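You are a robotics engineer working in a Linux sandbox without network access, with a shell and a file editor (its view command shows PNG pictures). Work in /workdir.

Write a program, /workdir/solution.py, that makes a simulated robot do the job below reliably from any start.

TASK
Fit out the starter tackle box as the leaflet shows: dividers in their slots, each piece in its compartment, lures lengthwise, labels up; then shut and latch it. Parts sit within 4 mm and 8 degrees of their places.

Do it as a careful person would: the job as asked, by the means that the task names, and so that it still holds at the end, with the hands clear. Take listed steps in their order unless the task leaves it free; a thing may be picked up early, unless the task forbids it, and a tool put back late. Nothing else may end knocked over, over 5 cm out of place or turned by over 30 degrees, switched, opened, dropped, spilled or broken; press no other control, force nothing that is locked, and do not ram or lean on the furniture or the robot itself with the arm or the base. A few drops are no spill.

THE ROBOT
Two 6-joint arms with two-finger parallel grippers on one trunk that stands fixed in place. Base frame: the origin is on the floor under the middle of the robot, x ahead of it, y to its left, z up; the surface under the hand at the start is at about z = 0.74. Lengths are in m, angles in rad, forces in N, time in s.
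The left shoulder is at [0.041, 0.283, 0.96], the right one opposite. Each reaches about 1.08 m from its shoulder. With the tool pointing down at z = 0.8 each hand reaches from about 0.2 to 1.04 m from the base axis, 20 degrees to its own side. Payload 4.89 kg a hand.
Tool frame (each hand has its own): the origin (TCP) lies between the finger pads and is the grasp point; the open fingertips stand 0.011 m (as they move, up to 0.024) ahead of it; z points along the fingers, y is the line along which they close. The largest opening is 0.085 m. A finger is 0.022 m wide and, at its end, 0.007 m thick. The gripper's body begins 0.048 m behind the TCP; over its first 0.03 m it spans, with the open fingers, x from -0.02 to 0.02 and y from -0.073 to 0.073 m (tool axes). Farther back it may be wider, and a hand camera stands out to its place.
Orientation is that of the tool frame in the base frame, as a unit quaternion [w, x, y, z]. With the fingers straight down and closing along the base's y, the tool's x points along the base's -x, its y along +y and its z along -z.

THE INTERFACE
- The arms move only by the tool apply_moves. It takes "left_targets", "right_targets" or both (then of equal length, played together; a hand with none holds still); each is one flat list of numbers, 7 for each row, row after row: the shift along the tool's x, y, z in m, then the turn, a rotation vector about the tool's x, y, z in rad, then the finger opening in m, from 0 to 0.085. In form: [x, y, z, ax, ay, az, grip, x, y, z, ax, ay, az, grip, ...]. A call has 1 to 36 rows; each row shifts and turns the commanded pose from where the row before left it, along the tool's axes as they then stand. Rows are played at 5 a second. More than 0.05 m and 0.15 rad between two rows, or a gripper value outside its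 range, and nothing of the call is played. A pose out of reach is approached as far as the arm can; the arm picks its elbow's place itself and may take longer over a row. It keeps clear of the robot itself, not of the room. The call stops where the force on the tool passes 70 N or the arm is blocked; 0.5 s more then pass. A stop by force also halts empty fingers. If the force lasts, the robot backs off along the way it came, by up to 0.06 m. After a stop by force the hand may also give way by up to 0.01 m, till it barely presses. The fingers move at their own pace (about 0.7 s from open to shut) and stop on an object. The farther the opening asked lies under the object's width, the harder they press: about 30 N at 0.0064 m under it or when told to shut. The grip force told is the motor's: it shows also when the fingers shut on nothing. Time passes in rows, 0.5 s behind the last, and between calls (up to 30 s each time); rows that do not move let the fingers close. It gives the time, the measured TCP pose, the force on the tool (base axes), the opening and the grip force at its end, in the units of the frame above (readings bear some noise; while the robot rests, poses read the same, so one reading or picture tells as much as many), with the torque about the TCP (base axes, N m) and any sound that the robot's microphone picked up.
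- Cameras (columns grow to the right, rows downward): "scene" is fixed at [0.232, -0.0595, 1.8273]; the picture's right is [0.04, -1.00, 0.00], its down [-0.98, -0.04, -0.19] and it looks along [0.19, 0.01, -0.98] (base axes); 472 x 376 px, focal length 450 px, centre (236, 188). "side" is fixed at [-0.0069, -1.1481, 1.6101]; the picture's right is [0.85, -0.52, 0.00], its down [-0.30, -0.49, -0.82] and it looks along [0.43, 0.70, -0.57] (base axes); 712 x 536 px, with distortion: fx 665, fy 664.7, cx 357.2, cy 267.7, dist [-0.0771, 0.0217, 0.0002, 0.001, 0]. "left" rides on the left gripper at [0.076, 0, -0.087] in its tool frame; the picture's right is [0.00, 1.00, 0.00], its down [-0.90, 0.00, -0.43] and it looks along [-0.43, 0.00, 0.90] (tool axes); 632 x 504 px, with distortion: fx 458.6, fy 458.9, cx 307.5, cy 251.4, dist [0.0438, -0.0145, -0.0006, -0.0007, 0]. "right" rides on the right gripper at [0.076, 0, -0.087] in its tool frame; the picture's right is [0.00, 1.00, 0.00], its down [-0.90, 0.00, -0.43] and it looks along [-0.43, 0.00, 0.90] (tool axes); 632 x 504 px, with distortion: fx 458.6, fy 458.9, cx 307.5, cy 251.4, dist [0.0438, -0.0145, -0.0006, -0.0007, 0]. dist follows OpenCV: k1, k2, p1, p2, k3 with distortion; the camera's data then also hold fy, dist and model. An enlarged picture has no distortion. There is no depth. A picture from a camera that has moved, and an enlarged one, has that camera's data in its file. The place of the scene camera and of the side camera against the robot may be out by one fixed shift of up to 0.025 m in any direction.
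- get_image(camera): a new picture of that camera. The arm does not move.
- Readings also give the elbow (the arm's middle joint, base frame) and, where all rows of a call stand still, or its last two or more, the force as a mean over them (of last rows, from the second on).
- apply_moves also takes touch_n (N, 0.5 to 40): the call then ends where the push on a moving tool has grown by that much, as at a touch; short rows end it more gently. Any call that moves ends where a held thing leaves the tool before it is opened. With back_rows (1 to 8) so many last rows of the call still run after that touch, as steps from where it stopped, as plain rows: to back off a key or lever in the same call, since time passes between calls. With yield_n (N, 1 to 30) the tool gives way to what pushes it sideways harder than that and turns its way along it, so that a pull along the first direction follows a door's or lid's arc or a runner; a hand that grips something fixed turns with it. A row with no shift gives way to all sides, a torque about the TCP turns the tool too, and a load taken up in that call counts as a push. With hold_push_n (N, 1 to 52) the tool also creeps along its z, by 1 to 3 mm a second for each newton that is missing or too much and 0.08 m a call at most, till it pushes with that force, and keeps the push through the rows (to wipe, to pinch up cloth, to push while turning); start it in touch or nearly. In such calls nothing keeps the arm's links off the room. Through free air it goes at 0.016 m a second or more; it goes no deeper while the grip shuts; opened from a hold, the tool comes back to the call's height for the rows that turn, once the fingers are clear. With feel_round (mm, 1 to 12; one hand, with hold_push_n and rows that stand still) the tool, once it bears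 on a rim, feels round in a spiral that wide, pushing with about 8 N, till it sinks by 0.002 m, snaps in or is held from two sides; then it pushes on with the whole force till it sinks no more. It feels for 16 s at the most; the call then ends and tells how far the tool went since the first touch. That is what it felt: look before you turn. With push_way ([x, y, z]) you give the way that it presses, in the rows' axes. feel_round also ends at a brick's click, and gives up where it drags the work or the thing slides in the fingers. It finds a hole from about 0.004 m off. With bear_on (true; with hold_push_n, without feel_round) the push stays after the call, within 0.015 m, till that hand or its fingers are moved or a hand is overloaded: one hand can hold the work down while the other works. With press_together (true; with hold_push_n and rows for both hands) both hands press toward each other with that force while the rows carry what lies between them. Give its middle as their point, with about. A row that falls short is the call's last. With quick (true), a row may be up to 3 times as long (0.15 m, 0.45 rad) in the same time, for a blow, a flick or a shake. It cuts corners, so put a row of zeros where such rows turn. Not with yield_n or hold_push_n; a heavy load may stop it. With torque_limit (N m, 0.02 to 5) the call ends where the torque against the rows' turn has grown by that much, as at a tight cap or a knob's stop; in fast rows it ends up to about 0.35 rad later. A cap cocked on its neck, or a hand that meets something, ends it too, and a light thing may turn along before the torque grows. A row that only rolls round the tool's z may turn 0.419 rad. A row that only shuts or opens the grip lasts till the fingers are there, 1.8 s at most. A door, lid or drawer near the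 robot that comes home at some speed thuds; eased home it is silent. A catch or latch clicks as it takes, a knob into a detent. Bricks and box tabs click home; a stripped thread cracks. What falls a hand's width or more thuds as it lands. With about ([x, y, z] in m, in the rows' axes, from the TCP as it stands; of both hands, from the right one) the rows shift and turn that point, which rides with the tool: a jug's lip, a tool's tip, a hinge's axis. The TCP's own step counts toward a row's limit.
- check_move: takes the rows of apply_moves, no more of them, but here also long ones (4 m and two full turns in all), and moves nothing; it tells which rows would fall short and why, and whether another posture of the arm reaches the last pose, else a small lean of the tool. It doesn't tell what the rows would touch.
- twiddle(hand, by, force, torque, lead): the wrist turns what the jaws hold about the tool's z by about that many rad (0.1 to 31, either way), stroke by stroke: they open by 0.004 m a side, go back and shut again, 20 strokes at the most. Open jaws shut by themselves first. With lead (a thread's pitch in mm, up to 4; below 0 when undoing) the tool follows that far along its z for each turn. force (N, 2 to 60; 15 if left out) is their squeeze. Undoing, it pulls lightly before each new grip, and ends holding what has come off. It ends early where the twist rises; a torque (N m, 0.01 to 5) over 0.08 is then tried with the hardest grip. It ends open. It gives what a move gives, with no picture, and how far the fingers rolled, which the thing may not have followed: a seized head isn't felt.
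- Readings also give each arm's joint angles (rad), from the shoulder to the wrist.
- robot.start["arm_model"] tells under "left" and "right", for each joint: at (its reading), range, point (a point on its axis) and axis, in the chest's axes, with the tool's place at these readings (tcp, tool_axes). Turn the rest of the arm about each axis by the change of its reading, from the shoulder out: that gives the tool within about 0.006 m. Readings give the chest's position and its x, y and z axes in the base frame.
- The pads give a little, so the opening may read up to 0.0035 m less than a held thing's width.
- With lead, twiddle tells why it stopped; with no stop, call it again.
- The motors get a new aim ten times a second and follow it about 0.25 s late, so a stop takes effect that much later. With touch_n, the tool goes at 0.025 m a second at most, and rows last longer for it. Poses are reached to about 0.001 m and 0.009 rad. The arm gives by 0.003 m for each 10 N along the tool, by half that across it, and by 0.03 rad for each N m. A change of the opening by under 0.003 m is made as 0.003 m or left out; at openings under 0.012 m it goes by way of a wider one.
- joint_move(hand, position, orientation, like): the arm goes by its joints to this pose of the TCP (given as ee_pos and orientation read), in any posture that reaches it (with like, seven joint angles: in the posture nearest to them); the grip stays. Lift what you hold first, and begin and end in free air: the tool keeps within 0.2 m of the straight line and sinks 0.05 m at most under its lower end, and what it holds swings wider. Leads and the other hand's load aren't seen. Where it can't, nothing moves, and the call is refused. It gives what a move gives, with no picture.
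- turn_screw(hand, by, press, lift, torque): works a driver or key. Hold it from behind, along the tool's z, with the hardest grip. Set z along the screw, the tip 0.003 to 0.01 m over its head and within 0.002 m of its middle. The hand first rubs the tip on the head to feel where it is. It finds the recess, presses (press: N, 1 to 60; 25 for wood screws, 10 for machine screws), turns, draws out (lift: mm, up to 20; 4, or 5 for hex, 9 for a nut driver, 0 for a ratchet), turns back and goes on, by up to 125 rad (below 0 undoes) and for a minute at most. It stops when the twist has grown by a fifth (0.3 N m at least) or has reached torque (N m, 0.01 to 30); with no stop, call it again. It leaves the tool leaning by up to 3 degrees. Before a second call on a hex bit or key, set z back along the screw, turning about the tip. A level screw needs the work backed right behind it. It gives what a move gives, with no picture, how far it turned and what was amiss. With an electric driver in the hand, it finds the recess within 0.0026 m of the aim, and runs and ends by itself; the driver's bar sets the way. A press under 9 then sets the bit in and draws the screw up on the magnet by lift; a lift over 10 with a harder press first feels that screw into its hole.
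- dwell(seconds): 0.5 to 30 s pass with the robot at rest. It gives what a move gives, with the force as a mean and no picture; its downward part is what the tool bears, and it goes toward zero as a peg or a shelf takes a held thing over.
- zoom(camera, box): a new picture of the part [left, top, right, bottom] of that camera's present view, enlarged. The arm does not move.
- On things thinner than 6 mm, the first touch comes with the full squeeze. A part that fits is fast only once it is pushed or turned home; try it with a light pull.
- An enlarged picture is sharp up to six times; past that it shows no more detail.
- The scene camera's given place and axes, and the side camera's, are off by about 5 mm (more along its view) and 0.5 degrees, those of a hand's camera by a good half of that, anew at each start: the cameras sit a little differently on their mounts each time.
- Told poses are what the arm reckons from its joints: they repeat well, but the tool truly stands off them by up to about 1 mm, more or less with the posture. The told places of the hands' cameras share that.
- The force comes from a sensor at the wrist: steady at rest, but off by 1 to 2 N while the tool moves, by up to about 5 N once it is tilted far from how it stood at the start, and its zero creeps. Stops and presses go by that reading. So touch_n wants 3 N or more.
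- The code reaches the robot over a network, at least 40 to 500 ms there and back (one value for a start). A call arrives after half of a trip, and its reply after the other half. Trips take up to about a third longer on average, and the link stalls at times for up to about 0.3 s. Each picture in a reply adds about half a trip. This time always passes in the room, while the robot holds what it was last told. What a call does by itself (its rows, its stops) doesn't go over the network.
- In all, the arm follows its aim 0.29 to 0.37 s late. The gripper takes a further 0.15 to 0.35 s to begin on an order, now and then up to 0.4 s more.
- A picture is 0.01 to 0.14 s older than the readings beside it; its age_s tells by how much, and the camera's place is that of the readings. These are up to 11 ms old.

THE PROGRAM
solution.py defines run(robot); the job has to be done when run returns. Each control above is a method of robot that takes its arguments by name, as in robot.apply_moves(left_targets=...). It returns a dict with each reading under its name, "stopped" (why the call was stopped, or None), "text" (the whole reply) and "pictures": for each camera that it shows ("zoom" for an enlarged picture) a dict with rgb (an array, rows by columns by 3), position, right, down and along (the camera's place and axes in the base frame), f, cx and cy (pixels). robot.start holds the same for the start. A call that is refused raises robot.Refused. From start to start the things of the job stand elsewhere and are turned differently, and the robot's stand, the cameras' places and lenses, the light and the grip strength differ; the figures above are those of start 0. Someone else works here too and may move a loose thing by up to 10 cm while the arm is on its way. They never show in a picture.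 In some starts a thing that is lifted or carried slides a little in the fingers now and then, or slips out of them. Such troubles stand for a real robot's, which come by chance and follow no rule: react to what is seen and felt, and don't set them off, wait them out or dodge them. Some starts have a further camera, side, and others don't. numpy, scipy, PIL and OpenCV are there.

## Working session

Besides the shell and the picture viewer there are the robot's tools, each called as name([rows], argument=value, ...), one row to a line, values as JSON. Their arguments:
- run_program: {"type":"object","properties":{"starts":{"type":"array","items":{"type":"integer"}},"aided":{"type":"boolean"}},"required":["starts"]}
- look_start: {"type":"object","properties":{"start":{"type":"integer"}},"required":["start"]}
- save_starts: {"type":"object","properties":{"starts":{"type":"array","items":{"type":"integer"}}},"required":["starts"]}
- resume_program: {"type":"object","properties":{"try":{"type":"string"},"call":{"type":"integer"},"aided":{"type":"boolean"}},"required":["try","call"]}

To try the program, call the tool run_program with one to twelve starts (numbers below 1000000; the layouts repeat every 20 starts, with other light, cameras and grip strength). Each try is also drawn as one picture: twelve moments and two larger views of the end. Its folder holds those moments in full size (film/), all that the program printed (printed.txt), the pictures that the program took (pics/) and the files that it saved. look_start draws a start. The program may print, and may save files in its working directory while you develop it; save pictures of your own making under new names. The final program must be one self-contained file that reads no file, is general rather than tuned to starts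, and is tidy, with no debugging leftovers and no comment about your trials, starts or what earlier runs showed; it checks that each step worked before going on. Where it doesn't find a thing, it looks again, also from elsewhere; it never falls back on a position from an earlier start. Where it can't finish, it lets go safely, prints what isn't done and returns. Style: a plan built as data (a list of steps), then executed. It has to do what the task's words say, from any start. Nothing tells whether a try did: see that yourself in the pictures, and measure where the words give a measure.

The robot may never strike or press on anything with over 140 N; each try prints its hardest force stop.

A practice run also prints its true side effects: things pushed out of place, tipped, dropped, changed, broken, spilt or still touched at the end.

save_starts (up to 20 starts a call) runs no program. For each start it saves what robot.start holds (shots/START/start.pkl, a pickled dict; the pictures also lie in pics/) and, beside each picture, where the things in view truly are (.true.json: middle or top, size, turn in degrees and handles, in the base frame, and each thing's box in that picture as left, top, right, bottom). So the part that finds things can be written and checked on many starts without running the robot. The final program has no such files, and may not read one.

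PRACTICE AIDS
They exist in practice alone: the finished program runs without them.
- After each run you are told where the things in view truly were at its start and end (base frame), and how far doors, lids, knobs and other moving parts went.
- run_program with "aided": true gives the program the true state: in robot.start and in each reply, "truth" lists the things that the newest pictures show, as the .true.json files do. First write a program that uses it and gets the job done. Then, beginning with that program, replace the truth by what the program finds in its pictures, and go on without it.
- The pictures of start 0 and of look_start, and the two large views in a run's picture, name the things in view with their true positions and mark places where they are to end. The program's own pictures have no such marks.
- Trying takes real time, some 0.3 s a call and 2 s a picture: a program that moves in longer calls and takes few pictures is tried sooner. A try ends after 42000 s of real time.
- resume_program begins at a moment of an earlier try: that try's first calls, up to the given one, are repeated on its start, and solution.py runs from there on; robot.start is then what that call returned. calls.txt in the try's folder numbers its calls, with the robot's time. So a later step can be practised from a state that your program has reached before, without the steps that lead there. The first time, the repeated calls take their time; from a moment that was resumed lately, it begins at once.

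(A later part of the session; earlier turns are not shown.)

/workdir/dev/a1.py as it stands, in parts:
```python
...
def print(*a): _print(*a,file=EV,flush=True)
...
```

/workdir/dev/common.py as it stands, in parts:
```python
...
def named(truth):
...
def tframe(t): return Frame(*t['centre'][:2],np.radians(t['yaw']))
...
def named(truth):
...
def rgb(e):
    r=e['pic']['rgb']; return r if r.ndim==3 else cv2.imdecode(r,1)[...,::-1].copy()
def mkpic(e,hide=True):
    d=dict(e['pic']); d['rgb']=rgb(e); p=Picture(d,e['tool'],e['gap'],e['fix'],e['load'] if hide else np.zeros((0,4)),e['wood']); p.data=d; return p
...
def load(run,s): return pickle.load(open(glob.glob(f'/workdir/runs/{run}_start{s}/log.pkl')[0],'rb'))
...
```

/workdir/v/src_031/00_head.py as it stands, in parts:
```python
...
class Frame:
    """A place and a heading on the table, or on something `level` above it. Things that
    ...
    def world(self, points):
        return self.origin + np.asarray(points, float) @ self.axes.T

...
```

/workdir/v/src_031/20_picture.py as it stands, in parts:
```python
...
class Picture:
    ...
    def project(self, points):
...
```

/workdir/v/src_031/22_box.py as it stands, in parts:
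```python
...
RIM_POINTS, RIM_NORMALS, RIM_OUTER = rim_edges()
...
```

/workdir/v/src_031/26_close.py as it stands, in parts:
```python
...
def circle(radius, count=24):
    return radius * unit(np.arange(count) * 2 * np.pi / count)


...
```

```bash
cd /workdir; cat src/40_bench.py src/22_box.py
```

```text
# ---------------------------------------------------------------- looking

class Bench:
    """What is known of the table, and the ways of looking at it. Parts that are `fallen`
    may lie any way up. Dividers are `seated` once they have been felt to be home."""

    def __init__(self, robot):
        self.robot, self.arms = robot, Arms(robot)
        self.fix = {hand: np.zeros(6) for hand in HANDS}
        self.wood = dict.fromkeys(HANDS)
        self.table = self.leaflet = self.box = self.rack = self.bar = None
        self.lid, self.fork = LID_OPEN, None
        self.parts, self.seen, self.last_seen, self.overview = dict(PARTS), {}, {}, {}
        self.fallen, self.seated = set(), set()

    def blocks(self, *left_out, lid=None):
        """Everything that the arms have to keep clear of."""
        blocks = room_blocks(self.table[0].xy[0] - self.table[1][0]) + leaflet_blocks(self.leaflet)
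        blocks += box_blocks(self.box, self.lid if lid is None else lid)
        blocks += [upright_block("rack", frame, [*-half, 0], [*half, RACK_TOP])
                   for frame, half in ((self.rack, RACK_HALF), (self.bar, BAR_HALF)) if frame]
        blocks += [part_block(name, frame) for name, frame in self.seen.items()
                   if name in self.fallen or not self.in_box(frame)]
        return [block for block in blocks if block.name not in left_out]

    def solids(self, *left_out, lid=None):
        """The same, with the box open: its walls and what is in it."""
        inside = [part_block(name, frame) for name, frame in self.seen.items() if name not in left_out]
        return self.blocks("box", *left_out, *self.seen, lid=lid) + wall_blocks(self.box) + inside

    def in_box(self, frame):
        return bool(self.box.covers(frame.origin, BOX_HALF))

    def in_rack(self, frame):
        return bool(self.rack and self.rack.covers(frame.origin, RACK_HALF))

    def ground(self, frame):
        """How high over the table a thing lies at that place."""
        return RACK_TOP if self.in_rack(frame) else FLOOR if self.in_box(frame) else 0.0

    def place(self, name):
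        u, v, yaw = PLACES[name]
        return self.box.shifted(u, v, yaw, FLOOR)

    def lose(self, name, frame, fallen=False):
        self.seen.pop(name, None)
        self.last_seen[name] = frame
        if fallen:
            self.fallen.add(name)

    # ------------------------------------------------------------ getting about

    def go(self, hand, goal, grip=None, rest=2, near=0.02):
        self.arms.travel(hand, goal, self.blocks(), grip, rest, near)

    def park(self, hand):
        busy = self.fork and self.fork.hand == hand
        if not busy and np.linalg.norm((self.arms.aim[hand] - PARK[hand])[:3]) > 0.02:
            self.go(hand, PARK[hand], rest=0)

    def first_clear(self, hand, poses, opening=None):
        """The first of the poses that the hand can get to, if any."""
        blocks = self.blocks()
        return next((tool for tool in poses if self.arms.clearance(hand, tool, blocks, opening)[0] > 0.003
                     and self.arms.route(hand, tool, blocks, opening)), None)

    def free_hands(self, point):
        """The hands that don't hold the lid, the nearer one first."""
        hands = [hand for hand in HANDS if not (self.fork and self.fork.hand == hand)]
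        return sorted(hands, key=lambda hand: np.linalg.norm(self.arms.aim[hand][:3] - point))

    # ------------------------------------------------------------ taking pictures

    def picture(self, hand):
        arms = self.arms
        return Picture(self.robot.get_image(camera=hand)["pictures"][hand], arms.measured(hand),
                       arms.gap(hand), self.fix[hand], arms.load[hand], self.wood[hand])

    def in_sight(self, point, tool):
        """Whether the camera sees the point past the leaflet and the open lid."""
        camera = tool[:3] + tool_axes(tool) @ CAMERA_AT
        line = np.c_[point + np.linspace(0.2, 1, 20)[:, None] * (camera - point), np.full(20, 0.015)]
        return all(gap_to_block(line, block) > 0 for block in self.blocks()
                   if block.name == "leaflet" or (block.name == "lid" and self.lid))

    def view(self, point, distance, pitch=0.3, turn_by=0.0, hand=None, yaw=None):
        """A picture of a point from the clear side that is nearest to `turn_by` off `yaw`,
        or else off the hand's own yaw."""
        for hand in [hand] if hand else self.free_hands(point):
            self.park(other_hand(hand))
            grip = None if self.arms.holds(hand) else 0.085
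            swings = [way * (turn_by + more) for more in (0, 0.5, 1, 1.6, 2.4, 3.1) for way in (1, -1)]
            heading = self.arms.aim[hand][5] if yaw is None else yaw
            views = (looking_at(point, distance + farther, heading + swing, max(pitch, slant))
                     for farther, slant in ((0, 0), (0.03, 0.45), (0.08, 0.7), (0.1, 0.95)) for swing in swings)
            tool = self.first_clear(hand, (tool for tool in views if self.in_sight(point, tool)), opening=grip)
            if tool is not None:
                self.go(hand, tool, grip=grip, near=0.1)
                return self.picture(hand)
        raise Trouble("there is no place to look from")

    def views_of(self, point, distance, pitch, yaws):
        return [self.view(point, distance, pitch, yaw=yaw) for yaw in yaws]

    def views_of_table(self):
        """Each hand's pictures of its half of the table."""
        arms, pictures = self.arms, {hand: [] for hand in HANDS}
        for hand in HANDS if self.box else ():
            self.park(hand)
        for x, *sides, lean in SURVEY:
            paths = {}
            for hand, y in zip(HANDS, sides):
                goal = unwound(hand, pose([x, y, SURVEY_HEIGHT], 0, (lean, 0)))
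                risen = moved(arms.aim[hand], [0, 0, SURVEY_HEIGHT - arms.aim[hand][2]])
                paths[hand] = between([arms.aim[hand], risen, goal])
            arms.play(paths, dict.fromkeys(HANDS, 0.085), rest=1)
            for hand in HANDS:
                pictures[hand].append(self.picture(hand))
        return pictures

    def views_under_lid(self):
        return self.views_of(self.box.world([0, 0.17, 0]), 0.32, 0.8, self.box.yaw - ALL_ROUND[:7:3])

    def mask(self, pictures, *names):
        """Masks out the leaflet, the lid and the things named."""
        for picture, block in product(pictures, self.solids()):
            if block.name in ("leaflet", "lid", *names):
                picture.cover(block, 0.003 if block.name in DIVIDERS else 0.006)
        return pictures

    def hidden(self, picture, points):
        """Which points the rack or the box's walls hide from a picture."""
        def channel(spots):
            return np.round(self.box.local(spots)[..., 1] / CHANNELS["back"] + 2) * self.box.covers(spots, BOX_HALF)

        height = points[..., 2] - TABLE
        behind_rack = self.rack.covers(picture.slide(points, TABLE + RACK_TOP), RACK_HALF - 0.001)
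        behind_wall = channel(points) != channel(picture.slide(points, TABLE + RIM))
        return (behind_rack & (height < RACK_TOP - 0.002)) | (behind_wall & (height < RIM))

    def chart(self, pictures):
        """A plan of the table top, to look for things that have no known place."""
        chart = Chart(self.mask(pictures, "latch", *DIVIDERS), self.table[0].xy, self.table[1] + 0.03)
        chart.wanted = self.table[0].covers(chart.points, self.table[1] - 0.01)
        for name, frame in self.seen.items():
            if name in PIECES:
                chart.rule_out(frame, footprint(name) + 0.008)
        return chart

    # ------------------------------------------------------------ the first look round

    def survey(self):
        """Finds the table, the leaflet and the box."""
        self.overview = self.views_of_table()
        self.wood = {hand: np.median([picture.table for picture in self.overview[hand]], 0) for hand in HANDS}
        chart = Chart(sum(self.overview.values(), []), step=0.004)
        (leaflet, leaflet_score), (box, box_score) = find_leaflet(chart), find_box(chart)
        if leaflet_score < 0.2 or box_score < 0.5:
            raise Trouble("the box or its leaflet is not in sight")
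        self.table, self.leaflet, self.box = find_table(chart), leaflet, box

    def take_stock(self):
        """Notes where the parts are."""
        pictures = sum(self.overview.values(), [])
        self.note(self.chart(pictures))
        if self.rack is None or len(self.seen) < len(PARTS):
            self.note(self.chart(pictures + self.views_under_lid()))
        if self.rack is None:
            self.overview = self.views_of_table()
            raise Trouble("the rack is not in sight")

    def note(self, chart):
        """Notes the things that the chart shows and that have no known place yet."""
        if self.rack is None:
            rack, score = find_wooden(chart, RACK_HALF)
            if score > 0.2:
                self.rack = rack
                self.seen.update({name: rack.shifted((k - 2.5) * RACK_PITCH, 0, np.pi / 2, RACK_FLOOR)
                                  for k, name in enumerate(DIVIDERS)})
        for name, part in PIECES.items():
            frame, score = (None, 0) if name in self.seen else find_part(chart, part)
            if score > 0.3:
                showing = [picture for picture in chart.pictures if picture.sample(frame.origin[None])[1][0]]
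                if part.kind == "lure" and showing:
                    frame, _ = fit_upright(showing, part, frame, 0.012)
                self.seen[name] = frame
                chart.rule_out(frame, footprint(name) + 0.008)
        if self.rack and self.bar is None:
            chart.rule_out(self.rack, RACK_HALF + 0.04)
            bar, score = find_wooden(chart, BAR_HALF)
            self.bar = bar if score > 0.3 else None

    def calibrate(self, hand):
        self.park(other_hand(hand))
        views = [pose(self.box.world([*-0.02 * unit(yaw), 0.15]), self.box.yaw + yaw)
                 for yaw in np.arange(4) * np.pi / 2]
        views = sorted((unwound(hand, view) for view in views), key=lambda view: view[5])
        views.insert(2, moved(views[1], spin(views[1][5]) @ [0, 0.05, 0.10]))
        pictures = []
        for view in views:
            view = self.first_clear(hand, [view, moved(view, [0, 0, 0.04])])
            if view is not None:
                self.go(hand, view, grip=0.085)
                pictures.append(self.picture(hand))
        fix, box, agreeing = calibrate(pictures, self.box)
        if agreeing < 0.7:
            self.seek_box(hand)
            raise Trouble(f"the {hand} camera's views of the box do not agree")
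        self.fix[hand], self.box = fix, box
        for picture in self.overview[hand]:
            picture.correct(fix)

    # ------------------------------------------------------------ keeping track of box and rack

    def take_along(self, is_inside, start, end):
        """Moves the parts in the box, or in the rack, from one frame to another."""
        for name, frame in self.seen.items():
            if is_inside(frame):
                self.seen[name] = frame.carried(start, end)

    def move_box(self, box):
        self.take_along(self.in_box, self.box, box)
        self.box = box

    def move_rack(self, rack):
        self.take_along(self.in_rack, self.rack, rack)
        self.rack = rack

    def seek_rack(self):
        """Finds the rack anew in case it has been moved."""
        chart = Chart([self.view(self.rack.origin, 0.46, 0.1)], self.rack.xy, (0.25, 0.25))
        rack, score = find_wooden(chart, RACK_HALF)
        if score > 0.3 and np.linalg.norm(rack.xy - self.rack.xy) > 0.012:
            self.move_rack(rack.shifted(0, 0, np.pi * (np.cos(rack.yaw - self.rack.yaw) < 0)))

    def follow_box(self, picture, reach=0.005):
        """Updates the box's pose from a picture, if that shows it near where it was."""
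        box = fit_box(picture, self.box, reach) if self.lid else fit_shut_box(picture, self.box, reach)
        if box:
            self.move_box(box)
        return box is not None

    def seek_box(self, hand):
        """Finds the box roughly after it has been moved."""
        chart = Chart([self.view(self.box.origin, 0.46, 0.1, hand=hand)], self.box.xy, (0.3, 0.3))
        box, score = find_box(chart, self.box.yaw + np.arange(-1, 1, 0.03))
        if score > 0.5:
            self.move_box(box)

    def check_box(self, hand, reach=0.005):
        """Updates the box's pose, from where the hand is if it can; gives the picture that shows it."""
        picture = self.picture(hand)
        return picture if self.follow_box(picture, reach) else self.look_at_box(hand)

    def look_at_box(self, hand=None):
        """Finds the box anew from above; gives the picture that shows it."""
        for attempt in range(4):
            from_latch = None if self.lid else self.box.yaw + np.pi / 2
            picture = self.view(self.box.world([0, -0.01, 0]), 0.28, 0.3, 0.6 * (attempt % 2), hand, from_latch)
            if self.follow_box(picture, 0.012) and self.follow_box(picture, 0.003):
                return picture
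            if attempt == 1:
                self.seek_box(hand)
        raise Trouble("the box does not look as it should")

    # ------------------------------------------------------------ keeping track of the parts

    def locate(self, name, pictures, frame, reach):
        """Notes a part's pose if the pictures show it upright near `frame`."""
        part = self.parts[name]
        found = recognise(pictures, shaded(part) if name in PIECES and self.in_box(frame) else part, frame, reach)
        if found and name in DIVIDERS and name not in self.last_seen:
            self.move_rack(self.rack.carried(frame, found))
        if found:
            self.seen[name] = found
        return found is not None

    def examine_upright(self, name, frame):
        part, pictures = self.parts[name], []
        for turn_by in (0.0, 1.6, 1.6):
            pictures.append(self.view(centre_of(part, frame), 0.25, 0.1, turn_by))
            if self.in_box(frame) and not self.follow_box(pictures[-1]):
                self.look_at_box()
            enough = part.kind == "tin" or len(pictures) > 1
            if enough and self.locate(name, pictures[-2:], frame, 0.014):
                return True
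        return False

    def examine_all_round(self, name, frame):
        if self.in_box(frame):
            self.look_at_box()
        pictures = self.views_of(frame.origin, 0.24, 0.3 if self.in_box(frame) else 0.6, frame.yaw + ALL_ROUND[1::3])
        for picture in pictures:
            picture.hides = self.hidden
        if name in PIECES:
            solids = self.solids("leaflet", "lid", "latch")
            self.parts[name], found = fit_fallen(self.mask(pictures), self.parts[name], frame, solids, self.ground)
        else:
            lump = carve(self.mask(pictures, "latch", *DIVIDERS), GLARING, frame)
            found = len(lump) > 100 and fit_divider(pictures, lump, self.ground(Frame(*lump.mean(0)[:2], 0)))
        if found:
            self.seen[name] = found
        return bool(found)

    def examine(self, name, frame):
        """Looks closely at a place from several sides, and notes the part if it is there."""
        frame = Frame(*frame.xy, frame.yaw, self.ground(frame))
        if name in DIVIDERS or name in self.fallen:
            return self.examine_all_round(name, frame)
        return self.examine_upright(name, frame)

    def pick_out(self, name, pictures):
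        """Examines the likeliest places for a part in the pictures until it is found."""
        chart, looks = self.chart(pictures), [PARTS[name]]
        if name in self.fallen and PARTS[name].kind == "tin":
            looks += [PARTS[name]._replace(colours=(colour,)) for colour in ("white", "dark")]
        for _ in range(3):
            frame, score = max((find_part(chart, look) for look in looks), key=lambda match: match[1])
            if score < 0.25:
                break
            if self.examine(name, frame):
                return True
            chart.rule_out(frame, footprint(name) + 0.008)
        return False

    def search(self, name):
        """Finds a part that is not where it was: near that place first, then everywhere."""
        last = self.last_seen.get(name)
        halves = [self.box.shifted(u, 0) for u in (-0.055, 0.055)] * (name in self.fallen and name in PIECES)
        if last:
            near = [last] + [half for half in halves if np.linalg.norm(half.xy - last.xy) < 0.2]
            if any(self.examine(name, frame) for frame in near):
                return
            if self.pick_out(name, self.views_of(last.origin, 0.38, 0.15, ALL_ROUND[:4:3])):
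                return
        if not (self.pick_out(name, sum(self.views_of_table().values(), []))
                or self.pick_out(name, self.views_under_lid())):
            self.fallen.add(name)
            raise Trouble(f"the {name} is nowhere to be seen")
# ---------------------------------------------------------------- seeing the box

def rim_edges():
    """Short pieces of the rim's edges: u, v, the normal away from the wall, and whether
    the edge is part of the box's outline."""
    half_u, half_v = BOX_HALF
    edges = []
    for u in (-0.101, -0.091, -0.081, -0.070, -0.0415, -0.0315, -0.005):
        for x, s in product((u, -u), (-1, 1)):
            edges += [(x, v + s * WALL / 2, 0, s, False) for v in (-0.0305, 0.0305)]
            edges.append((x, s * (half_v - WALL), 0, -s, False))
            if s < 0 or abs(x) < 0.04:
                edges.append((x, s * half_v, 0, s, True))
    for v, shift, s in product(CHANNELS.values(), (-0.020, -0.010, 0, 0.010, 0.020), (-1, 1)):
        edges += [(s * (half_u - WALL), v + shift, -s, 0, False), (s * half_u, v + shift, s, 0, True)]
    edges = np.array(edges, float)
    level = np.zeros(len(edges))
    return np.c_[edges[:, :2], level + RIM], np.c_[edges[:, 2:4], level], edges[:, 4] > 0


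RIM_POINTS, RIM_NORMALS, RIM_OUTER = rim_edges()


def trace_rim(picture, box, search=0.012, scales=(1.0,)):
    """Finds the rim's edges near where `box` puts them: (edge numbers, pixels, weights)."""
    step = 0.0002
    offsets = np.arange(-search - 0.012, search + 0.012, step)
    tangents = np.cross(RIM_NORMALS, [0, 0, 1])
    points = (RIM_POINTS[:, None, None] + offsets[:, None, None] * RIM_NORMALS[:, None, None]
              + np.linspace(-0.004, 0.004, 11)[:, None] * tangents[:, None, None])
    colours, free = picture.sample(box.world(points))
    slopes = ndimage.gaussian_filter1d(colours.mean(2), 1.5, axis=1, order=1) * 5
    redder = slopes[..., 0] - slopes[..., 1]
    outline = 1.5 * redder + np.minimum(0.5 * slopes[..., 1], 1.5 * redder)
    response = np.where(RIM_OUTER[:, None], outline, -slopes[..., 1])
    facing = ((box.local(picture.position) - RIM_POINTS) * RIM_NORMALS).sum(1) > -0.003
    visible = ndimage.minimum_filter1d(free.all(2), 9, axis=1) & ~(RIM_OUTER & facing)[:, None]
    response = np.where(visible, response, 0)
    # The outline counts double, since the foot of a wall looks like an inner edge.
    soft = ndimage.gaussian_filter1d(np.clip(response, -0.1, 0.25), 1.5, axis=1) * (1 + RIM_OUTER[:, None])

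    lever = (np.cross([0, 0, 1], RIM_POINTS) * RIM_NORMALS).sum(1)
    radial = (RIM_POINTS * RIM_NORMALS).sum(1)
    shifts = np.arange(-search, search, step)
    number = np.arange(len(lever))
    best = (-np.inf, None)
    for yaw, scale in product(np.arange(-0.07, 0.071, 0.005), scales):
        expected = yaw * lever + (scale - 1) * radial
        total = 0
        for axis in (0, 1):
            tried = expected + shifts[:, None] * RIM_NORMALS[:, axis]
            index = np.clip(np.round((tried - offsets[0]) / step).astype(int), 0, len(offsets) - 1)
            scores = soft[number, index] @ abs(RIM_NORMALS[:, axis])
            expected = expected + shifts[scores.argmax()] * RIM_NORMALS[:, axis]
            total += scores.max()
        if total > best[0]:
            best = total, expected

    found, places, weights = [], [], []
    for k, centre in enumerate(np.round((best[1] - offsets[0]) / step).astype(int)):
        if 6 <= centre < len(offsets) - 6 and visible[k, centre - 6:centre + 7].all():
            index = centre - 5 + response[k, centre - 5:centre + 6].argmax()
            if abs(index - centre) < 5 and response[k, index] > 0.06:
                offset = offsets[index] + step * peak_offset(response[k], index)
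                found.append(k)
                places.append(RIM_POINTS[k] + offset * RIM_NORMALS[k])
                weights.append(min(1.0, response[k, index] / 0.25))
    pixels = picture.project(box.world(np.reshape(places, (-1, 3))))
    return np.array(found, int), pixels, np.array(weights)


def rim_errors(picture, trace, box):
    found, pixels, _ = trace
    seen = box.local(picture.slide(picture.position + picture.rays(pixels), TABLE + RIM))
    return ((seen - RIM_POINTS[found]) * RIM_NORMALS[found]).sum(1)


def fit_box(picture, box, search=0.012):
    """The box's pose from a picture that shows enough of its rim, else None."""
    for reach in (search, 0.003):
        trace = trace_rim(picture, box, reach)
        if len(trace[0]) < 20:
            return None
        fit = least_squares(lambda p: rim_errors(picture, trace, box.shifted(*p)) * trace[2] / 3e-4,
                            np.zeros(3), loss="cauchy", x_scale=[1e-3, 1e-3, 1e-2])
        box = box.shifted(*fit.x)
    good = trace[0][abs(rim_errors(picture, trace, box)) < 0.0006]
    across, along = (abs(RIM_NORMALS[good, :2]) > 0).sum(0)
    return box if across >= 5 and along >= 16 and len(good) > 0.6 * len(trace[0]) else None


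def calibrate(pictures, box):
    """One camera's correction and the box's pose, from views of the box all round.
    Also gives the share of the edges that agree with them."""
    fix = np.zeros(6)
    spread = np.r_[0.004, 0.004, 0.006, [0.007] * 3]
    for search, scales in ((0.016, np.arange(0.94, 1.061, 0.005)), (0.006, (0.99, 0.995, 1, 1.005, 1.01)),
                           (0.003, (1.0,))):
        traces = [trace_rim(picture, box, search, scales) for picture in pictures]
        views = [(p, trace) for p, trace in zip(pictures, traces) if len(trace[0]) >= 20]
        if len(views) < 3:
            return fix, box, 0.0

        def errors(values):
            for picture in pictures:
                picture.correct(values[:6])
            return np.concatenate([rim_errors(picture, trace, box.shifted(*values[6:]))
                                   for picture, trace in views])

        def misfits(values, tolerance):
            # Stray edges count little, and no edge in full, since those of one view err alike.
            edges = 0.3 * tolerance * np.arctan(errors(values) * weights / tolerance)
            return np.r_[edges, values[:6] / spread]

        weights = np.concatenate([trace[2] for _, trace in views]) / 4e-4
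        values = np.r_[fix, 0, 0, 0]
        for tolerance in (5, 1):
            values = least_squares(misfits, values, x_scale=np.r_[spread, 0.004, 0.004, 0.02], args=[tolerance]).x
        agreeing = np.mean(abs(errors(values)) < 0.0007)
        fix, box = values[:6], box.shifted(*values[6:])
    return fix, box, agreeing
```

```bash
cd /workdir; cat src/44_job.py src/30_motion.py
```

```text
# ---------------------------------------------------------------- picking parts up

class Picking(LidWork):
    """`grasp` tells what a hand holds, and `load` how that was picked. `misses` lists the
    grasps that have failed on parts as they lie now."""

    def __init__(self, robot):
        super().__init__(robot)
        self.grasp = self.load = None
        self.misses = []

    def ways(self, name):
        return ways_to_hold(self.parts[name], self.seen[name])

    def over(self, grasp, rise):
        """A pose on the way out from a grasp: straight off the part first, then straight up."""
        shape, frame = self.ways(grasp.name)[grasp.way]
        off = rise if shape.kind == "divider" else min(rise, shape.depth + 0.004)
        tool = grasp_pose(shape, frame, grasp.turn, grasp.lean)
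        return unwound(grasp.hand, moved(tool, off * frame.axes[:, 2] + (rise - off) * UP))

    # ------------------------------------------------------------ choosing a grasp

    def room(self, hand, poses, blocks, opening, partner=None):
        """How clear the hand is in all the poses, of things and of its own limits."""
        partner = PARK[other_hand(hand)] if partner is None else partner
        gap = self.arms.clearance(hand, poses, blocks, opening, partner).min()
        return min(gap, 0.02, 0.13 * arm_shape(hand, poses)[0].min())

    def grasp_room(self, grasp, opening=None, with_route=False):
        """How clear the hand is on its way down to a part, by default with the least opening."""
        name, hand, frame = grasp.name, grasp.hand, self.seen[grasp.name]
        opening = opening or self.openings(grasp)[-1]
        poses = np.array([self.over(grasp, rise) for rise in (0, 0.035, HOVER)])
        partner = fork_track(self.box, grasp.fork, [grasp.lid])[0][0] if grasp.fork else PARK[other_hand(hand)]
        if with_route and not self.arms.route(hand, poses[-1], self.blocks(lid=grasp.lid), opening, partner):
            return -1.0
        # Beside a wall of the box the fingers may pass more closely.
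        if self.box.covers(frame.origin, BOX_HALF + 0.01):
            return 0.002 + self.room(hand, poses, self.solids(name, "table", lid=grasp.lid), opening, partner)
        left_out = name, "table", "rack" if self.in_rack(frame) else None
        return self.room(hand, poses, self.blocks(*left_out, lid=grasp.lid), opening, partner)

    def openings(self, grasp):
        """Openings for the way down to a part, from the usual one to the least."""
        shape, frame = self.ways(grasp.name)[grasp.way]
        return np.linspace(open_width(shape), shape.width + (0.004 if self.in_box(frame) else 0.008), 4)

    def opening(self, grasp):
        """The widest opening that leaves ample room, or nearly as much as the least one does."""
        wanted = min(0.009, self.grasp_room(grasp) - 0.001)
        return next(opening for opening in self.openings(grasp) if self.grasp_room(grasp, opening) >= wanted)

    def release_rooms(self, grasp):
        """How clear the hand is over the part's place, for each turn that it may have there."""
        part, rooms = PARTS[grasp.name], {}
        blocks = self.blocks(grasp.name, "table", "box", "latch", lid=LID_OPEN)
        for turn_by in place_turns(part, grasp.turn, grasp.lean):
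            tool = grasp_pose(part, self.place(grasp.name), turn_by, grasp.lean)
            rooms[turn_by] = self.room(grasp.hand, stacked(tool, 0.025, 0.05, 0.11), blocks, release_width(part))
        return rooms

    def placing_grasps(self, name):
        """The grasps with which a part can be put into its place, and their merits."""
        options = []
        for hand, lean in product(HANDS, LEANS):
            grasps = [Grasp(name, hand, turn_by, lean) for turn_by in grasp_turns(PARTS[name])]
            rooms = [max(self.release_rooms(grasp).values(), default=0) for grasp in grasps[:2]]
            options += [(room - 0.07 * abs(lean), grasp) for grasp, room in zip(grasps, cycle(rooms)) if room > 0.002]
        return options

    def best_grasp(self, options, least_room):
        """The best option with that much room, if any; the other hand holds the lid away if it must."""
        for angle in (None, *np.radians([60, 45, 30])):
            grasps = options
            if angle:
                forks = {hand: self.forks([other_hand(hand)], angle)[:4] for hand in HANDS}
                grasps = [(merit, grasp._replace(fork=fork, lid=angle))
                          for merit, grasp in options for fork in forks[grasp.hand]]
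            rated = [(self.grasp_room(grasp), merit, grasp) for merit, grasp in grasps]
            rated.sort(key=lambda entry: -entry[0] - entry[1])
            for grasp in [grasp for room, _, grasp in rated if room > least_room][:8]:
                if self.grasp_room(grasp, with_route=True):
                    return grasp
        return None

    def passing_grasps(self, name, able):
        """The grasps that merely lift a part, and their merits; the hands `able` can place it."""
        options = []
        for way, (shape, frame) in enumerate(self.ways(name)):
            merit = -0.02 * way - 0.12 * abs(frame.axes[2, 1])
            for hand, lean, turn_by in product(HANDS, LEANS, grasp_turns(shape)):
                placer = hand if shape.remedy == SET_ASIDE else other_hand(hand)
                options.append((merit + 0.04 * (placer in able) - 0.07 * abs(lean), Grasp(name, hand, turn_by, lean, way)))
        return options

    def choose_grasp(self, name, least_rooms):
        """A grasp that takes a part to its place, or else one that only lifts it; else None."""
        shape, frame = self.ways(name)[0]
        placing = self.placing_grasps(name)
        passing = self.passing_grasps(name, {grasp.hand for _, grasp in placing})
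        for options, least_room in product((passing,) if shape.remedy else (placing, passing), least_rooms):
            options = [(merit - 0.01 * frame.xy[1] * mirror(grasp.hand)[1] - 0.02 * self.misses.count(grasp[:5]), grasp)
                       for merit, grasp in options]
            grasp = self.best_grasp(options, least_room)
            if grasp:
                return grasp
        return None

    # ------------------------------------------------------------ taking hold

    def aim_at(self, grasp, reach):
        """Corrects the pose of an upright part from where the hand is, unless the box's walls
        are in the way."""
        name, before = grasp.name, self.seen[grasp.name]
        if not before.upright or self.in_box(before):
            return
        if not self.locate(name, [self.picture(grasp.hand)], before, reach) and name not in self.fallen:
            self.arms.line(grasp.hand, self.over(grasp, HOVER))
            if name in DIVIDERS and name not in self.last_seen:
                self.seek_rack()
            self.lose(name, self.seen[name])
            raise Trouble(f"the {name} is no longer where it was")
        if abs(wrap(self.seen[name].yaw - before.yaw)) > 0.5 and PARTS[name].kind == "lure":
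            raise Trouble(f"the {name} lies the other way round")

    def close_in(self, grasp):
        """Brings the open fingers to just over a part. A divider shows best from the side."""
        hand, (shape, frame) = grasp.hand, self.ways(grasp.name)[grasp.way]
        hover = self.over(grasp, HOVER)
        offsets = product((0.03, 0), (0.03, -0.03)) if shape.kind == "divider" else ()
        lookout = self.first_clear(hand, [moved(hover, spin(hover[5]) @ [*offset, 0]) for offset in offsets])
        self.go(hand, hover if lookout is None else lookout, grip=self.opening(grasp))
        self.aim_at(grasp, 0.014)
        top = max(shape.height + 0.006, (RIM + 0.004 - frame.level) * self.in_box(frame), 0.015)
        above = top - tip_height(shape)
        self.arms.line(hand, self.over(grasp, 0.05), self.over(grasp, above), rest=2)
        if shape.kind != "divider":
            self.aim_at(grasp, 0.005)
            self.arms.line(hand, self.over(grasp, above))

    def take_hold(self, grasp, shape):
        """Lowers the fingers round a part and shuts them; tells whether they are on it."""
        arms, hand, down = self.arms, grasp.hand, self.over(grasp, 0)
        opening, slack = arms.grip[hand], 0.006 if shape.kind in ("plate", "wheel", "pinch") else 0.002
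        stopped = arms.line(hand, self.over(grasp, shape.depth + 0.004), down, step=0.005, touch_n=4)
        if stopped and arms.aim[hand][2] > down[2] + slack:
            return False
        arms.set_grip(hand, 0.004 if shape.kind == "pinch" else shape.width - 0.008)
        if arms.holds(hand) and arms.gap(hand) < shape.width + 0.004:
            return True
        arms.set_grip(hand, opening)
        return False

    def pick(self, grasp):
        arms, name, hand = self.arms, grasp.name, grasp.hand
        if grasp.fork:
            self.hold_lid(grasp.lid, grasp.fork)
        self.park(other_hand(hand))
        self.close_in(grasp)
        (shape, _), frame = self.ways(name)[grasp.way], self.seen[name]
        off, lifted, hover = (self.over(grasp, rise) for rise in (shape.depth + 0.004, 0.025, HOVER))
        held, tool = self.take_hold(grasp, shape), arms.measured(hand)
        if held and not arms.line(hand, off, lifted, step=0.008):
            arms.line(hand, hover, step=0.02, rest=1)
        self.unseat(frame)
        if held and arms.holds(hand):
            self.lose(name, frame)
            self.take_load(grasp, Load(shape, frame, tool))
            self.lay_lid_back()
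            return
        arms.line(hand, hover, step=0.012)
        if shape.remedy or not held:
            self.misses.append(grasp[:5])
        # A divider that slips in the rack most likely stands there still.
        in_slot = held and name in DIVIDERS and frame.upright and self.in_rack(frame)
        self.lose(name, frame, fallen=not in_slot)
        if in_slot:
            self.seen[name] = frame
        raise Trouble(f"the {name} has not come along" if held else f"the fingers missed the {name}")

    def unseat(self, frame):
        """Dividers beside which the fingers have been have to be checked again."""
        self.seated -= {name for name in DIVIDERS if np.linalg.norm(self.place(name).xy - frame.xy) < 0.06}

    def forget_misses(self, name):
        self.misses = [miss for miss in self.misses if miss[0] != name]

    def take_load(self, grasp, load):
        self.grasp, self.load = grasp, load
        self.arms.load[grasp.hand] = load_shape(PARTS[grasp.name], load.frame, load.tool)

    def forget_load(self):
        self.arms.load[self.grasp.hand] = NO_LOAD
        self.forget_misses(self.grasp.name)
        self.grasp = self.load = None

    def check_load(self):
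        """Notes it if the part is no longer between the fingers."""
        if self.grasp and not self.arms.holds(self.grasp.hand):
            name, hand = self.grasp[:2]
            below = Frame(*self.arms.aim[hand][:2], self.arms.aim[hand][5])
            self.lose(name, below.shifted(0, 0, 0, self.ground(below)), fallen=True)
            self.forget_load()
            raise Trouble(f"the {name} has slipped out")

    def free_spots(self):
        """Places on the table that are well clear of everything, from its middle outward."""
        points = self.table[0].world(grid(*self.table[1] - 0.07, 0.03, 0.02)).reshape(-1, 3)
        points = points[gap_to_blocks(points[:, None], self.blocks("table")) > 0.075]
        return sorted(points[:, :2], key=lambda point: np.hypot(point[0] - 0.5, point[1]))[:60]

    def set_aside(self):
        """Sets the held part down on a free spot, and sees how it has come to lie."""
        (name, hand, turn_by, lean), shape = self.grasp[:4], self.load.shape
        self.park(other_hand(hand))
        for spot, yaw in product(self.free_spots(), ALL_ROUND[::3]):
            frame = Frame(*spot, yaw)
            above, down = stacked(unwound(hand, grasp_pose(shape, frame, turn_by, lean)), 0.06, 0)
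            if self.first_clear(hand, [above]) is not None:
                self.go(hand, above)
                self.check_load()
                self.arms.line(hand, down, step=0.005, touch_n=4)
                self.arms.set_grip(hand, release_width(shape))
                self.forget_load()
                self.arms.rise(hand, 0.05, step=0.012)
                self.fallen.discard(name)
                self.lose(name, frame, fallen=bool(shape.remedy))
                self.examine(name, frame)
                return
        raise Trouble(f"there is no free spot for the {name}")

    # ------------------------------------------------------------ turning a fallen part up

    def choose_meeting(self):
        """The other hand's grasp, and the poses of both hands as it takes the held part over."""
        name, giver = self.grasp[:2]
        part, taker, blocks = PARTS[name], other_hand(giver), self.blocks()
        options = [(merit, grasp) for merit, grasp in self.placing_grasps(name) if grasp.hand == taker]
        lean = max(options)[1].lean if options else 0
        best = (0.0, None)
        for frame in meeting_frames(part, taker):
            give = carried(self.load.tool, self.load.frame, frame)
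            giving = self.room(giver, np.array([give, backed(give, 0.06)]), blocks, self.arms.gap(giver))
            for turn_by in grasp_turns(part) if giving > best[0] else ():
                take = grasp_pose(part, frame, turn_by, lean)
                poses = np.array([backed(take, distance) for distance in (0, 0.04, 0.08)])
                taking = self.room(taker, poses, blocks, open_width(part), give)
                merit = min(giving, taking) - 0.0005 * (np.hypot(*give[3:5]) ** 2 + np.hypot(*take[3:5]) ** 2)
                if merit > best[0]:
                    best = merit, (Grasp(name, taker, turn_by, lean), frame, give, take)
        return best[1]

    def see_held_divider(self, frame):
        """Where the divider between the two hands truly is."""
        pictures = [self.picture(hand) for hand in HANDS]
        found = polish(pictures, GLARING, fit_part(pictures, GLARING, frame, LOOSE)[0], LOOSE)
        return found if rating_of(pictures, GLARING, found) > 0.45 else frame

    def hand_over(self):
        """The other hand takes the held part by its top, if the hands can meet."""
        arms, (name, giver) = self.arms, self.grasp[:2]
        arms.load[giver] = NO_LOAD
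        self.load = self.load._replace(shape=self.load.shape._replace(remedy=SET_ASIDE))
        meeting = self.choose_meeting()
        if meeting is None:
            return
        grasp, frame, give, take = meeting
        part, taker = PARTS[name], grasp.hand
        self.park(taker)
        self.go(giver, give)
        self.go(taker, backed(take, 0.08), grip=open_width(part))
        self.check_load()
        if part is DIVIDER:
            frame = self.see_held_divider(frame)
        take = grasp_pose(part, frame, grasp.turn, grasp.lean)
        take[5] = arms.aim[taker][5] + wrap(take[5] - arms.aim[taker][5])
        arms.line(taker, backed(take, 0.06))
        if arms.line(taker, backed(take, 0.025), step=0.012) or arms.line(taker, take, step=0.005, touch_n=4):
            arms.line(taker, backed(take, 0.08), step=0.012)
            raise Trouble(f"the {taker} hand met something beside the {name}")
        arms.set_grip(taker, part.width - 0.008)
        if not arms.holds(taker):
            arms.line(taker, backed(take, 0.08), step=0.012)
            raise Trouble(f"the {taker} hand has not got the {name}")
        arms.set_grip(giver, min(0.085, arms.gap(giver) + 0.02))
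        arms.line(giver, backed(arms.aim[giver], 0.06), step=0.012)
        # A tin is not held exactly enough now to go straight into its compartment.
        self.take_load(grasp, Load(part if name in DIVIDERS else part._replace(remedy=SET_ASIDE), frame, take))
        self.park(giver)


# ---------------------------------------------------------------- motion

NO_LOAD = np.zeros((0, 4))


class Arms:
    """Moves the hands through tool poses and keeps track of where they were told to be."""

    def __init__(self, robot):
        self.robot, self.reading = robot, robot.start
        self.aim = {hand: self.measured(hand) for hand in HANDS}
        self.grip = {hand: min(0.085, self.gap(hand)) for hand in HANDS}
        self.load = dict.fromkeys(HANDS, NO_LOAD)

    def measured(self, hand):
        w, x, y, z = self.reading[hand + "_orientation"]
        axes = Rotation.from_quat([x, y, z, w]).as_matrix()
        return unwound(hand, pose_of(self.reading[hand + "_ee_pos"], axes))

    def gap(self, hand):
        return max(0.0, self.reading[hand + "_finger_gap"])

    def holds(self, hand):
        return self.gap(hand) > 0.0012 and self.reading[hand + "_finger_force"] > 6

    def force(self, hand):
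        return np.array(self.reading[hand + "_wrist_force"])

    def shape(self, hand, poses, opening=None):
        """Room to the arm's limits, and the balls of the links and of the hand with its load."""
        room, _, links = arm_shape(hand, poses)
        opening = max(self.gap(hand), self.grip[hand]) if opening is None else opening
        return room, links, placed(np.r_[hand_shape(opening), self.load[hand]], poses)

    def clearance(self, hand, poses, blocks, opening=None, partner=None):
        """Least distance, for each pose, to the blocks and to the other arm (at `partner`,
        if given); negative where the pose is out of reach."""
        poses = np.atleast_2d(poses)
        other = other_hand(hand)
        room, links, tool = self.shape(hand, poses, opening)
        balls = np.concatenate([links, tool], 1)
        partner = self.aim[other] if partner is None else partner
        others = np.concatenate(self.shape(other, partner[None])[1:], 1)[0]
        gaps = [gap_to_block(balls, block) for block in blocks]
        gaps.append(gap_between(balls[:, balls[0, :, 3] > 0.006], others[others[:, 3] > 0.006]))
        gaps.append(gap_between(tool[:, :7], links[:, :14]) - 0.01)
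        gaps.append(tool[..., 0].min(1) - 0.19)
        return np.where(room > 0, np.min(gaps, axis=0), room - 0.1)

    def play(self, paths, grips=None, rest=0, **options):
        """Plays the hands' poses, a row each, then `rest` still rows. A grip is one opening
        or one for each pose. Tells why it stopped, if it did."""
        count = max(len(path) for path in paths.values()) + rest
        rows = {}
        for hand, path in paths.items():
            track = np.array([self.aim[hand], *path, *[path[-1]] * (count - len(path))])
            axes = tool_axes(track)
            shifts = np.einsum("nji,nj->ni", axes[:-1], np.diff(track[:, :3], axis=0))
            turns = Rotation.from_matrix(axes[:-1].transpose(0, 2, 1) @ axes[1:]).as_rotvec()
            openings = np.atleast_1d((grips or {}).get(hand, self.grip[hand]))
            self.grip[hand] = float(openings[-1])
            rows[hand] = np.c_[shifts, turns, np.pad(openings, (0, count - len(openings)), "edge")]
        for first in range(0, count, 36):
            targets = {hand + "_targets": rows[hand][first:first + 36].ravel().tolist()
                       for hand in rows}
            self.reading = self.robot.apply_moves(**targets, **options)
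            if self.reading["stopped"]:
                break
        for hand, path in paths.items():
            self.settle(hand, path[-1])
        return self.reading["stopped"]

    def settle(self, hand, goal):
        """After a stop, or short of the goal, the aim is where the tool has got to."""
        here = self.measured(hand)
        here[5] = goal[5] + wrap(here[5] - goal[5]) if abs(wrap(here[5] - goal[5])) < 1 else here[5]
        pressing = np.linalg.norm(self.force(hand)) > 4 and not self.reading["stopped"]
        self.aim[hand] = np.array(goal)
        if self.reading["stopped"] or np.linalg.norm((here - goal)[:3]) > (0.015 if pressing else 0.003):
            self.aim[hand][:3] = here[:3]
        if np.linalg.norm((here - goal)[3:]) > (0.1 if pressing else 0.02):
            self.aim[hand][3:] = here[3:]

    def line(self, hand, *goals, step=0.048, swing=0.145, grip=None, rest=0, **options):
        """Straight through the goals. Tells why it stopped, if it did."""
        path = between([self.aim[hand], *goals], step, swing)
        return self.play({hand: path}, None if grip is None else {hand: grip}, rest, **options)

    def set_grip(self, hand, opening):
        self.line(hand, self.aim[hand], grip=float(np.clip(opening, 0, 0.085)))

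    def rise(self, hand, height, **options):
        return self.line(hand, moved(self.aim[hand], [0, 0, height]), **options)

    def feel_in(self, hand):
        """Presses down and feels round until what the hand holds sinks in."""
        still = [0, 0, 0, 0, 0, 0, self.grip[hand]]
        self.reading = self.robot.apply_moves(**{hand + "_targets": still * 2}, hold_push_n=8, feel_round=3,
                                              push_way=(-tool_axes(self.aim[hand])[2]).tolist())
        self.aim[hand][:3] = self.measured(hand)[:3]

    def route(self, hand, goal, blocks, opening=None, partner=None):
        """The shortest of some simple ways to the goal that keeps clear of everything."""
        start, goal = self.aim[hand], unwound(hand, goal)
        ends = self.clearance(hand, np.array([start, goal]), blocks, opening, partner)
        if ends[1] < 0:
            return None

        def at(tool, z):
            return np.r_[tool[:2], max(z, tool[2]), tool[3:]]

        def upright(tool):
            return np.r_[tool[:3], 0, 0, tool[5]]

        ways = [[start, goal]]
        for z in (0.88, 0.93, 0.98, 1.04, 1.10, 1.16):
            a, b = at(start, z), at(goal, z)
            ways += [[start, a, b, goal], [start, a, goal], [start, b, goal]]
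            for x, y in product((0.42, 0.58), (-0.1, -0.3)):
                hub = np.r_[x, y * mirror(hand)[1], z, 0, 0]
                ways += [[start, a, np.r_[hub, (a[5] + b[5]) / 2], b, goal],
                         [start, a, np.r_[hub, a[5]], np.r_[hub, b[5]], b, goal]]
            a, b = backed(start, 0.06), backed(goal, 0.06)
            ways.append([start, a, at(upright(a), z), at(upright(b), z), b, goal])
        ways.sort(key=lambda way: len(between(way)))
        for wanted in (0.03, 0.012, 0.005):
            for way in ways:
                track = between(way, 0.02, 0.1)
                near = np.linalg.norm((track[:, None] - [start, goal]) * [1, 1, 1, 0.1, 0.1, 0.1],
                                      axis=2)
                need = np.minimum(wanted, (ends - 0.002 + 0.15 * near).min(1))
                if (self.clearance(hand, track, blocks, opening, partner) >= need).all():
                    return way
        return None

    def travel(self, hand, goal, blocks, grip, rest, near):
        opening = max(self.gap(hand), grip or 0)
        way = self.route(hand, goal, blocks, opening)
        if way is None:
            raise Trouble(f"no clear way for the {hand} hand")
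        stopped = self.line(hand, *way[1:], grip=grip, rest=rest)
        if stopped or np.linalg.norm((self.aim[hand] - way[-1])[:3]) > near:
            raise Trouble(f"the {hand} hand did not get there: {stopped}")


def other_hand(hand):
    return HANDS[hand == "left"]
```

```bash
cd /workdir; cat dev/common.py dev/evs.py; ls runs/031_start239; grep -n "BOX\|RESULT\|>" runs/031_start239/events.txt | head -70
```

```text
import sys,time; sys.path.insert(0,'/workdir')
import tools; exec(tools.src())
np.set_printoptions(precision=2,suppress=True,linewidth=170)
def named(truth):
    out={}; k=0; c=0
    for t in truth:
        n=t['name']
        if n=='divider': n=f'divider {k}'; k+=1
        elif n=='crankbait': n=('green crankbait','purple crankbait')[c]; c+=1
        elif 'box' in n: n='box'
        elif 'sinker' in n: n='sinker'
        out[n]=t
    return out
def tframe(t): return Frame(*t['centre'][:2],np.radians(t['yaw']))
def surveys():
    for run in ('008','012'):
        for s,L in tools.logs(run).items():
            yield s,[Picture(e['pic'],e['tool'],e['gap']) for e in L if e['name']=='survey'],named(L[0]['truth'])
def named(truth):
    out={}; k=1; c=0
    for t in truth:
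        n=t['name']
        if n=='divider': n=f'divider {k}'; k+=1
        elif n=='crankbait': n=('green crankbait','purple crankbait')[c]; c+=1
        elif n.endswith('tackle box'): n='box'
        elif 'sinker' in n: n='sinker'
        out[n]=t
    return out
def rgb(e):
    r=e['pic']['rgb']; return r if r.ndim==3 else cv2.imdecode(r,1)[...,::-1].copy()
def mkpic(e,hide=True):
    d=dict(e['pic']); d['rgb']=rgb(e); p=Picture(d,e['tool'],e['gap'],e['fix'],e['load'] if hide else np.zeros((0,4)),e['wood']); p.data=d; return p
import glob,pickle
def load(run,s): return pickle.load(open(glob.glob(f'/workdir/runs/{run}_start{s}/log.pkl')[0],'rb'))
def starts(run): return sorted(int(f.split('start')[1].split('/')[0]) for f in glob.glob(f'/workdir/runs/{run}_start*/log.pkl'))
def relog(run,s):
    L=load(run,s)
    for hand in HANDS:
        E=[e for e in L if e['hand']==hand]; S=[e for e in E if e['name'] in('views_of_table','survey_pictures')][:5 if run!='020' else 4]
        w=np.median([mkpic({**e,'wood':None}).table for e in S],0)
        for e in E: e['wood']=w
    return L
def fake(run,s,e,L):
    """a Job in the state of log entry e"""
    class R: start=tools.start(0)
    job=Job(R()); room=pickle.load(open(glob.glob(f'/workdir/runs/{run}_start{s}/room.pkl')[0],'rb'))
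    job.table=(Frame(*room['table'][0],0),room['table'][1]); job.leaflet=Frame(*room['leaflet']); job.box=Frame(*e['box'])
    T={}
    for x in L:
        if x['time']<=e['time'] and len([t for t in x['truth'] if t['name']=='divider'])==6: T.update(named(x['truth']))
    T0=named(L[0]['truth']); job.rack=Frame(*np.mean([T0[n]['centre'][:2] for n in DIVIDERS],0),np.radians(T0['divider 1']['yaw']))
    for n in PARTS:
        t=T[n]; job.seen[n]=Frame(*t['centre'][:2],np.radians(t['yaw'])+np.pi/2*(n in DIVIDERS),t['foot_top_z'][0]-TABLE)
    for h in HANDS: job.arms.aim[h]=PARK[h].copy()
    job.arms.aim[e['hand']]=e['tool'].copy()
    return job
def state(run,s,e,L=None):
    class R: start=tools.start(0)
    job=Job(R()); room=pickle.load(open(glob.glob(f'/workdir/runs/{run}_start{s}/room.pkl')[0],'rb'))
    job.table=(Frame(*room['table'][0],0),room['table'][1]); job.leaflet=Frame(*room['leaflet']); job.box=Frame(*e['box'])
    job.seen={n:frame_of(*v) for n,v in e['seen'].items()}; job.arms.aim={h:PARK[h].copy() for h in HANDS}; job.lid=e['lid']
    if e.get('rack'): job.rack=Frame(*e['rack'])
    elif L: T0=named(L[0]['truth']); job.rack=Frame(*np.mean([T0[n]['centre'][:2] for n in DIVIDERS],0),np.radians(T0['divider 1']['yaw']))
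    return job
import sys,re
# evs.py RUN START FROM_TIME NLINES : compact event lines
run,s,t0,n=sys.argv[1],sys.argv[2],float(sys.argv[3]),int(sys.argv[4]); t=0; out=[]
for l in open(f'/workdir/runs/{run}_start{s}/events.txt'):
    m=re.match(r'\s*(\d+) ',l)
    if m: t=int(m[1])
    if t<t0: continue
    l=re.sub(r'stopped in row \d+ \((\w)\w+ hand\): ',r'\1 ',l.strip()); l=re.sub(r'; the command.*','',l); l=re.sub(r'^stow [^:]*: ','!',l); l=re.sub(r'\s+',' ',l).replace('. ',' ').replace('[ ','[').replace(' ]',']')
    out.append(l[:120])
print(' | '.join(out[:n]))
calls.txt
events.txt
film
film.png
log.pkl
pics
printed.txt
room.pkl
solution.py
1:0 > survey
2:15 > calibrate left
3:44 > calibrate right
4:70 > take stock
6:70 > stow divider 1
9:123 > stow divider 2
11:  176 BOX True 2.5 check_box
14:201 > stow divider 3
16:  255 BOX True 2.4 check_box
18:277 > stow divider 4
20:  328 BOX True 2.4 check_box
21:  360 BOX True 3.0 check_box
23:368 > stow divider 5
25:  421 BOX True 4.1 check_box
27:443 > stow divider 6
29:  494 BOX True 3.9 check_box
31:516 > stow leader spool
35:  RESULT leader spool [0.6 0.7] yaw -124 tilt 0 boxerr [0.1 0.1]
36:566 > stow split shot tin
40:  RESULT split shot tin [-0.1 -1.2] yaw -120 tilt 0 boxerr [ 0.5 -0.8]
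41:620 > stow bead jar
45:  RESULT bead jar [ 0.7 -0. ] yaw -26 tilt 0 boxerr [ 0.9 -0.5]
46:669 > stow hook tin
54:  723 BOX False 0.0 check_box
57:  RESULT hook tin [1.3 0. ] yaw -69 tilt 0 boxerr [0.4 0.1]
58:755 > stow popper
60:  780 BOX True 35.6 check_box
62:  789 BOX False 0.0 check_box
63:  791 BOX True 11.2 look_at_box
67:  838 BOX False 0.0 check_box
68:  841 BOX False 0.0 look_at_box
69:  844 BOX True 12.3 look_at_box
71:  853 BOX False 0.0 check_box
75:  898 BOX False 0.0 check_box
77:  910 BOX False 0.0 check_box
81:  955 BOX False 0.0 check_box
83:  966 BOX False 0.0 check_box
87:  1012 BOX False 0.0 check_box
90:  RESULT popper [-216.9   -9. ] yaw 19 tilt 0 boxerr [59.8 -0.7]
91:1042 > stow green crankbait
93:  1059 BOX False 0.0 check_box
95:  1071 BOX False 0.0 check_box
99:  1117 BOX False 0.0 check_box
101:  1128 BOX False 0.0 check_box
105:  1174 BOX False 0.0 check_box
107:  1185 BOX False 0.0 check_box
111:  1231 BOX False 0.0 check_box
113:  1243 BOX False 0.0 check_box
117:  1288 BOX False 0.0 check_box
120:  RESULT green crankbait [-249.5  -32.3] yaw 20 tilt 0 boxerr [59.8 -0.6]
121:1318 > stow purple crankbait
127:  1394 BOX True 4.6 check_box
142:  RESULT purple crankbait [-182.9  196.6] yaw 19 tilt 0 boxerr [55.9 -0.1]
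143:1564 > stow bobber
145:  1583 BOX True 4.0 check_box
164:  RESULT bobber [-137.  -117.2] yaw -16 tilt 0 boxerr [59.7 -0.6]
165:1820 > stow sinker
167:  1838 BOX True 4.2 check_box
186:  RESULT sinker [-297.7  269.5] yaw 22 tilt 0 boxerr [56.6 -0.7]
187:2072 > stow popper
189:  2091 BOX False 0.0 check_box
190:  2093 BOX True 2.9 look_at_box
192:  2102 BOX False 0.0 check_box
199:  2145 BOX False 0.0 check_box
201:  2156 BOX False 0.0 check_box
208:  2201 BOX False 0.0 check_box
210:  2212 BOX False 0.0 check_box
217:  2256 BOX False 0.0 check_box
219:  2268 BOX False 0.0 check_box
226:  2312 BOX False 0.0 check_box
```

```bash
cd /workdir; cat > dev/t_box1.py <<'E'
exec(open('/workdir/dev/common.py').read())
run,s,t0,t1=sys.argv[1],int(sys.argv[2]),float(sys.argv[3]),float(sys.argv[4])
L=load(run,s); ims=[]
for e in L:
    if t0<=e['time']<=t1:
        T=named(e['truth']); b=Frame(*e['box'])
        B=tframe(T['box']) if 'box' in T else None
        print('%.0f'%e['time'],e['name'],e['by'],e['hand'],'true',B and (B.xy*1e3,np.degrees(B.yaw)),'est',b.xy*1e3,'%.1f'%np.degrees(b.yaw))
        im=rgb(e)[...,::-1].copy(); p=mkpic(e)
        for px in p.project(b.world(RIM_POINTS)): cv2.circle(im,(int(px[0]),int(px[1])),1,(0,0,255),-1)
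        ims.append(cv2.resize(im,None,fx=.6,fy=.6,interpolation=cv2.INTER_AREA))
ims=ims[:8]
while len(ims)%4: ims.append(ims[0]*0)
cv2.imwrite('/workdir/v/o.png',np.vstack([np.hstack(ims[i:i+4]) for i in range(0,len(ims),4)]))
E
python dev/t_box1.py 031 239 750 845
```

```text
755 examine_upright examine left true (array([ 677., -115.]), np.float64(-20.0)) est [ 677.06 -115.08] -20.3
764 aim_at close_in right true (array([ 677., -115.]), np.float64(-20.0)) est [ 677.39 -115.03] -20.3
767 aim_at close_in right true (array([ 677., -115.]), np.float64(-20.0)) est [ 677.39 -115.03] -20.3
780 check_box bring_over_place right true (array([ 677., -115.]), np.float64(-20.0)) est [ 677.39 -115.03] -20.3
789 check_box bring_over_place right true (array([ 677., -115.]), np.float64(-20.0)) est [ 710.65 -127.86] -20.5
791 look_at_box check_box right true (array([ 677., -115.]), np.float64(-20.0)) est [ 710.65 -127.86] -20.5
810 examine_upright examine right true (array([ 677., -115.]), np.float64(-20.0)) est [ 721.16 -131.63] -20.4
815 examine_upright examine right true (array([ 677., -115.]), np.float64(-20.0)) est [ 721.16 -131.63] -20.4
823 aim_at close_in left true (array([ 677., -115.]), np.float64(-20.0)) est [ 721.16 -131.63] -20.4
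826 aim_at close_in left true (array([ 677., -115.]), np.float64(-20.0)) est [ 721.16 -131.63] -20.4
838 check_box bring_over_place left true (array([ 677., -115.]), np.float64(-20.0)) est [ 721.16 -131.63] -20.4
841 look_at_box check_box left true (array([ 677., -115.]), np.float64(-20.0)) est [ 721.16 -131.63] -20.4
844 look_at_box check_box left true (array([ 677., -115.]), np.float64(-20.0)) est [ 721.16 -131.63] -20.4
```

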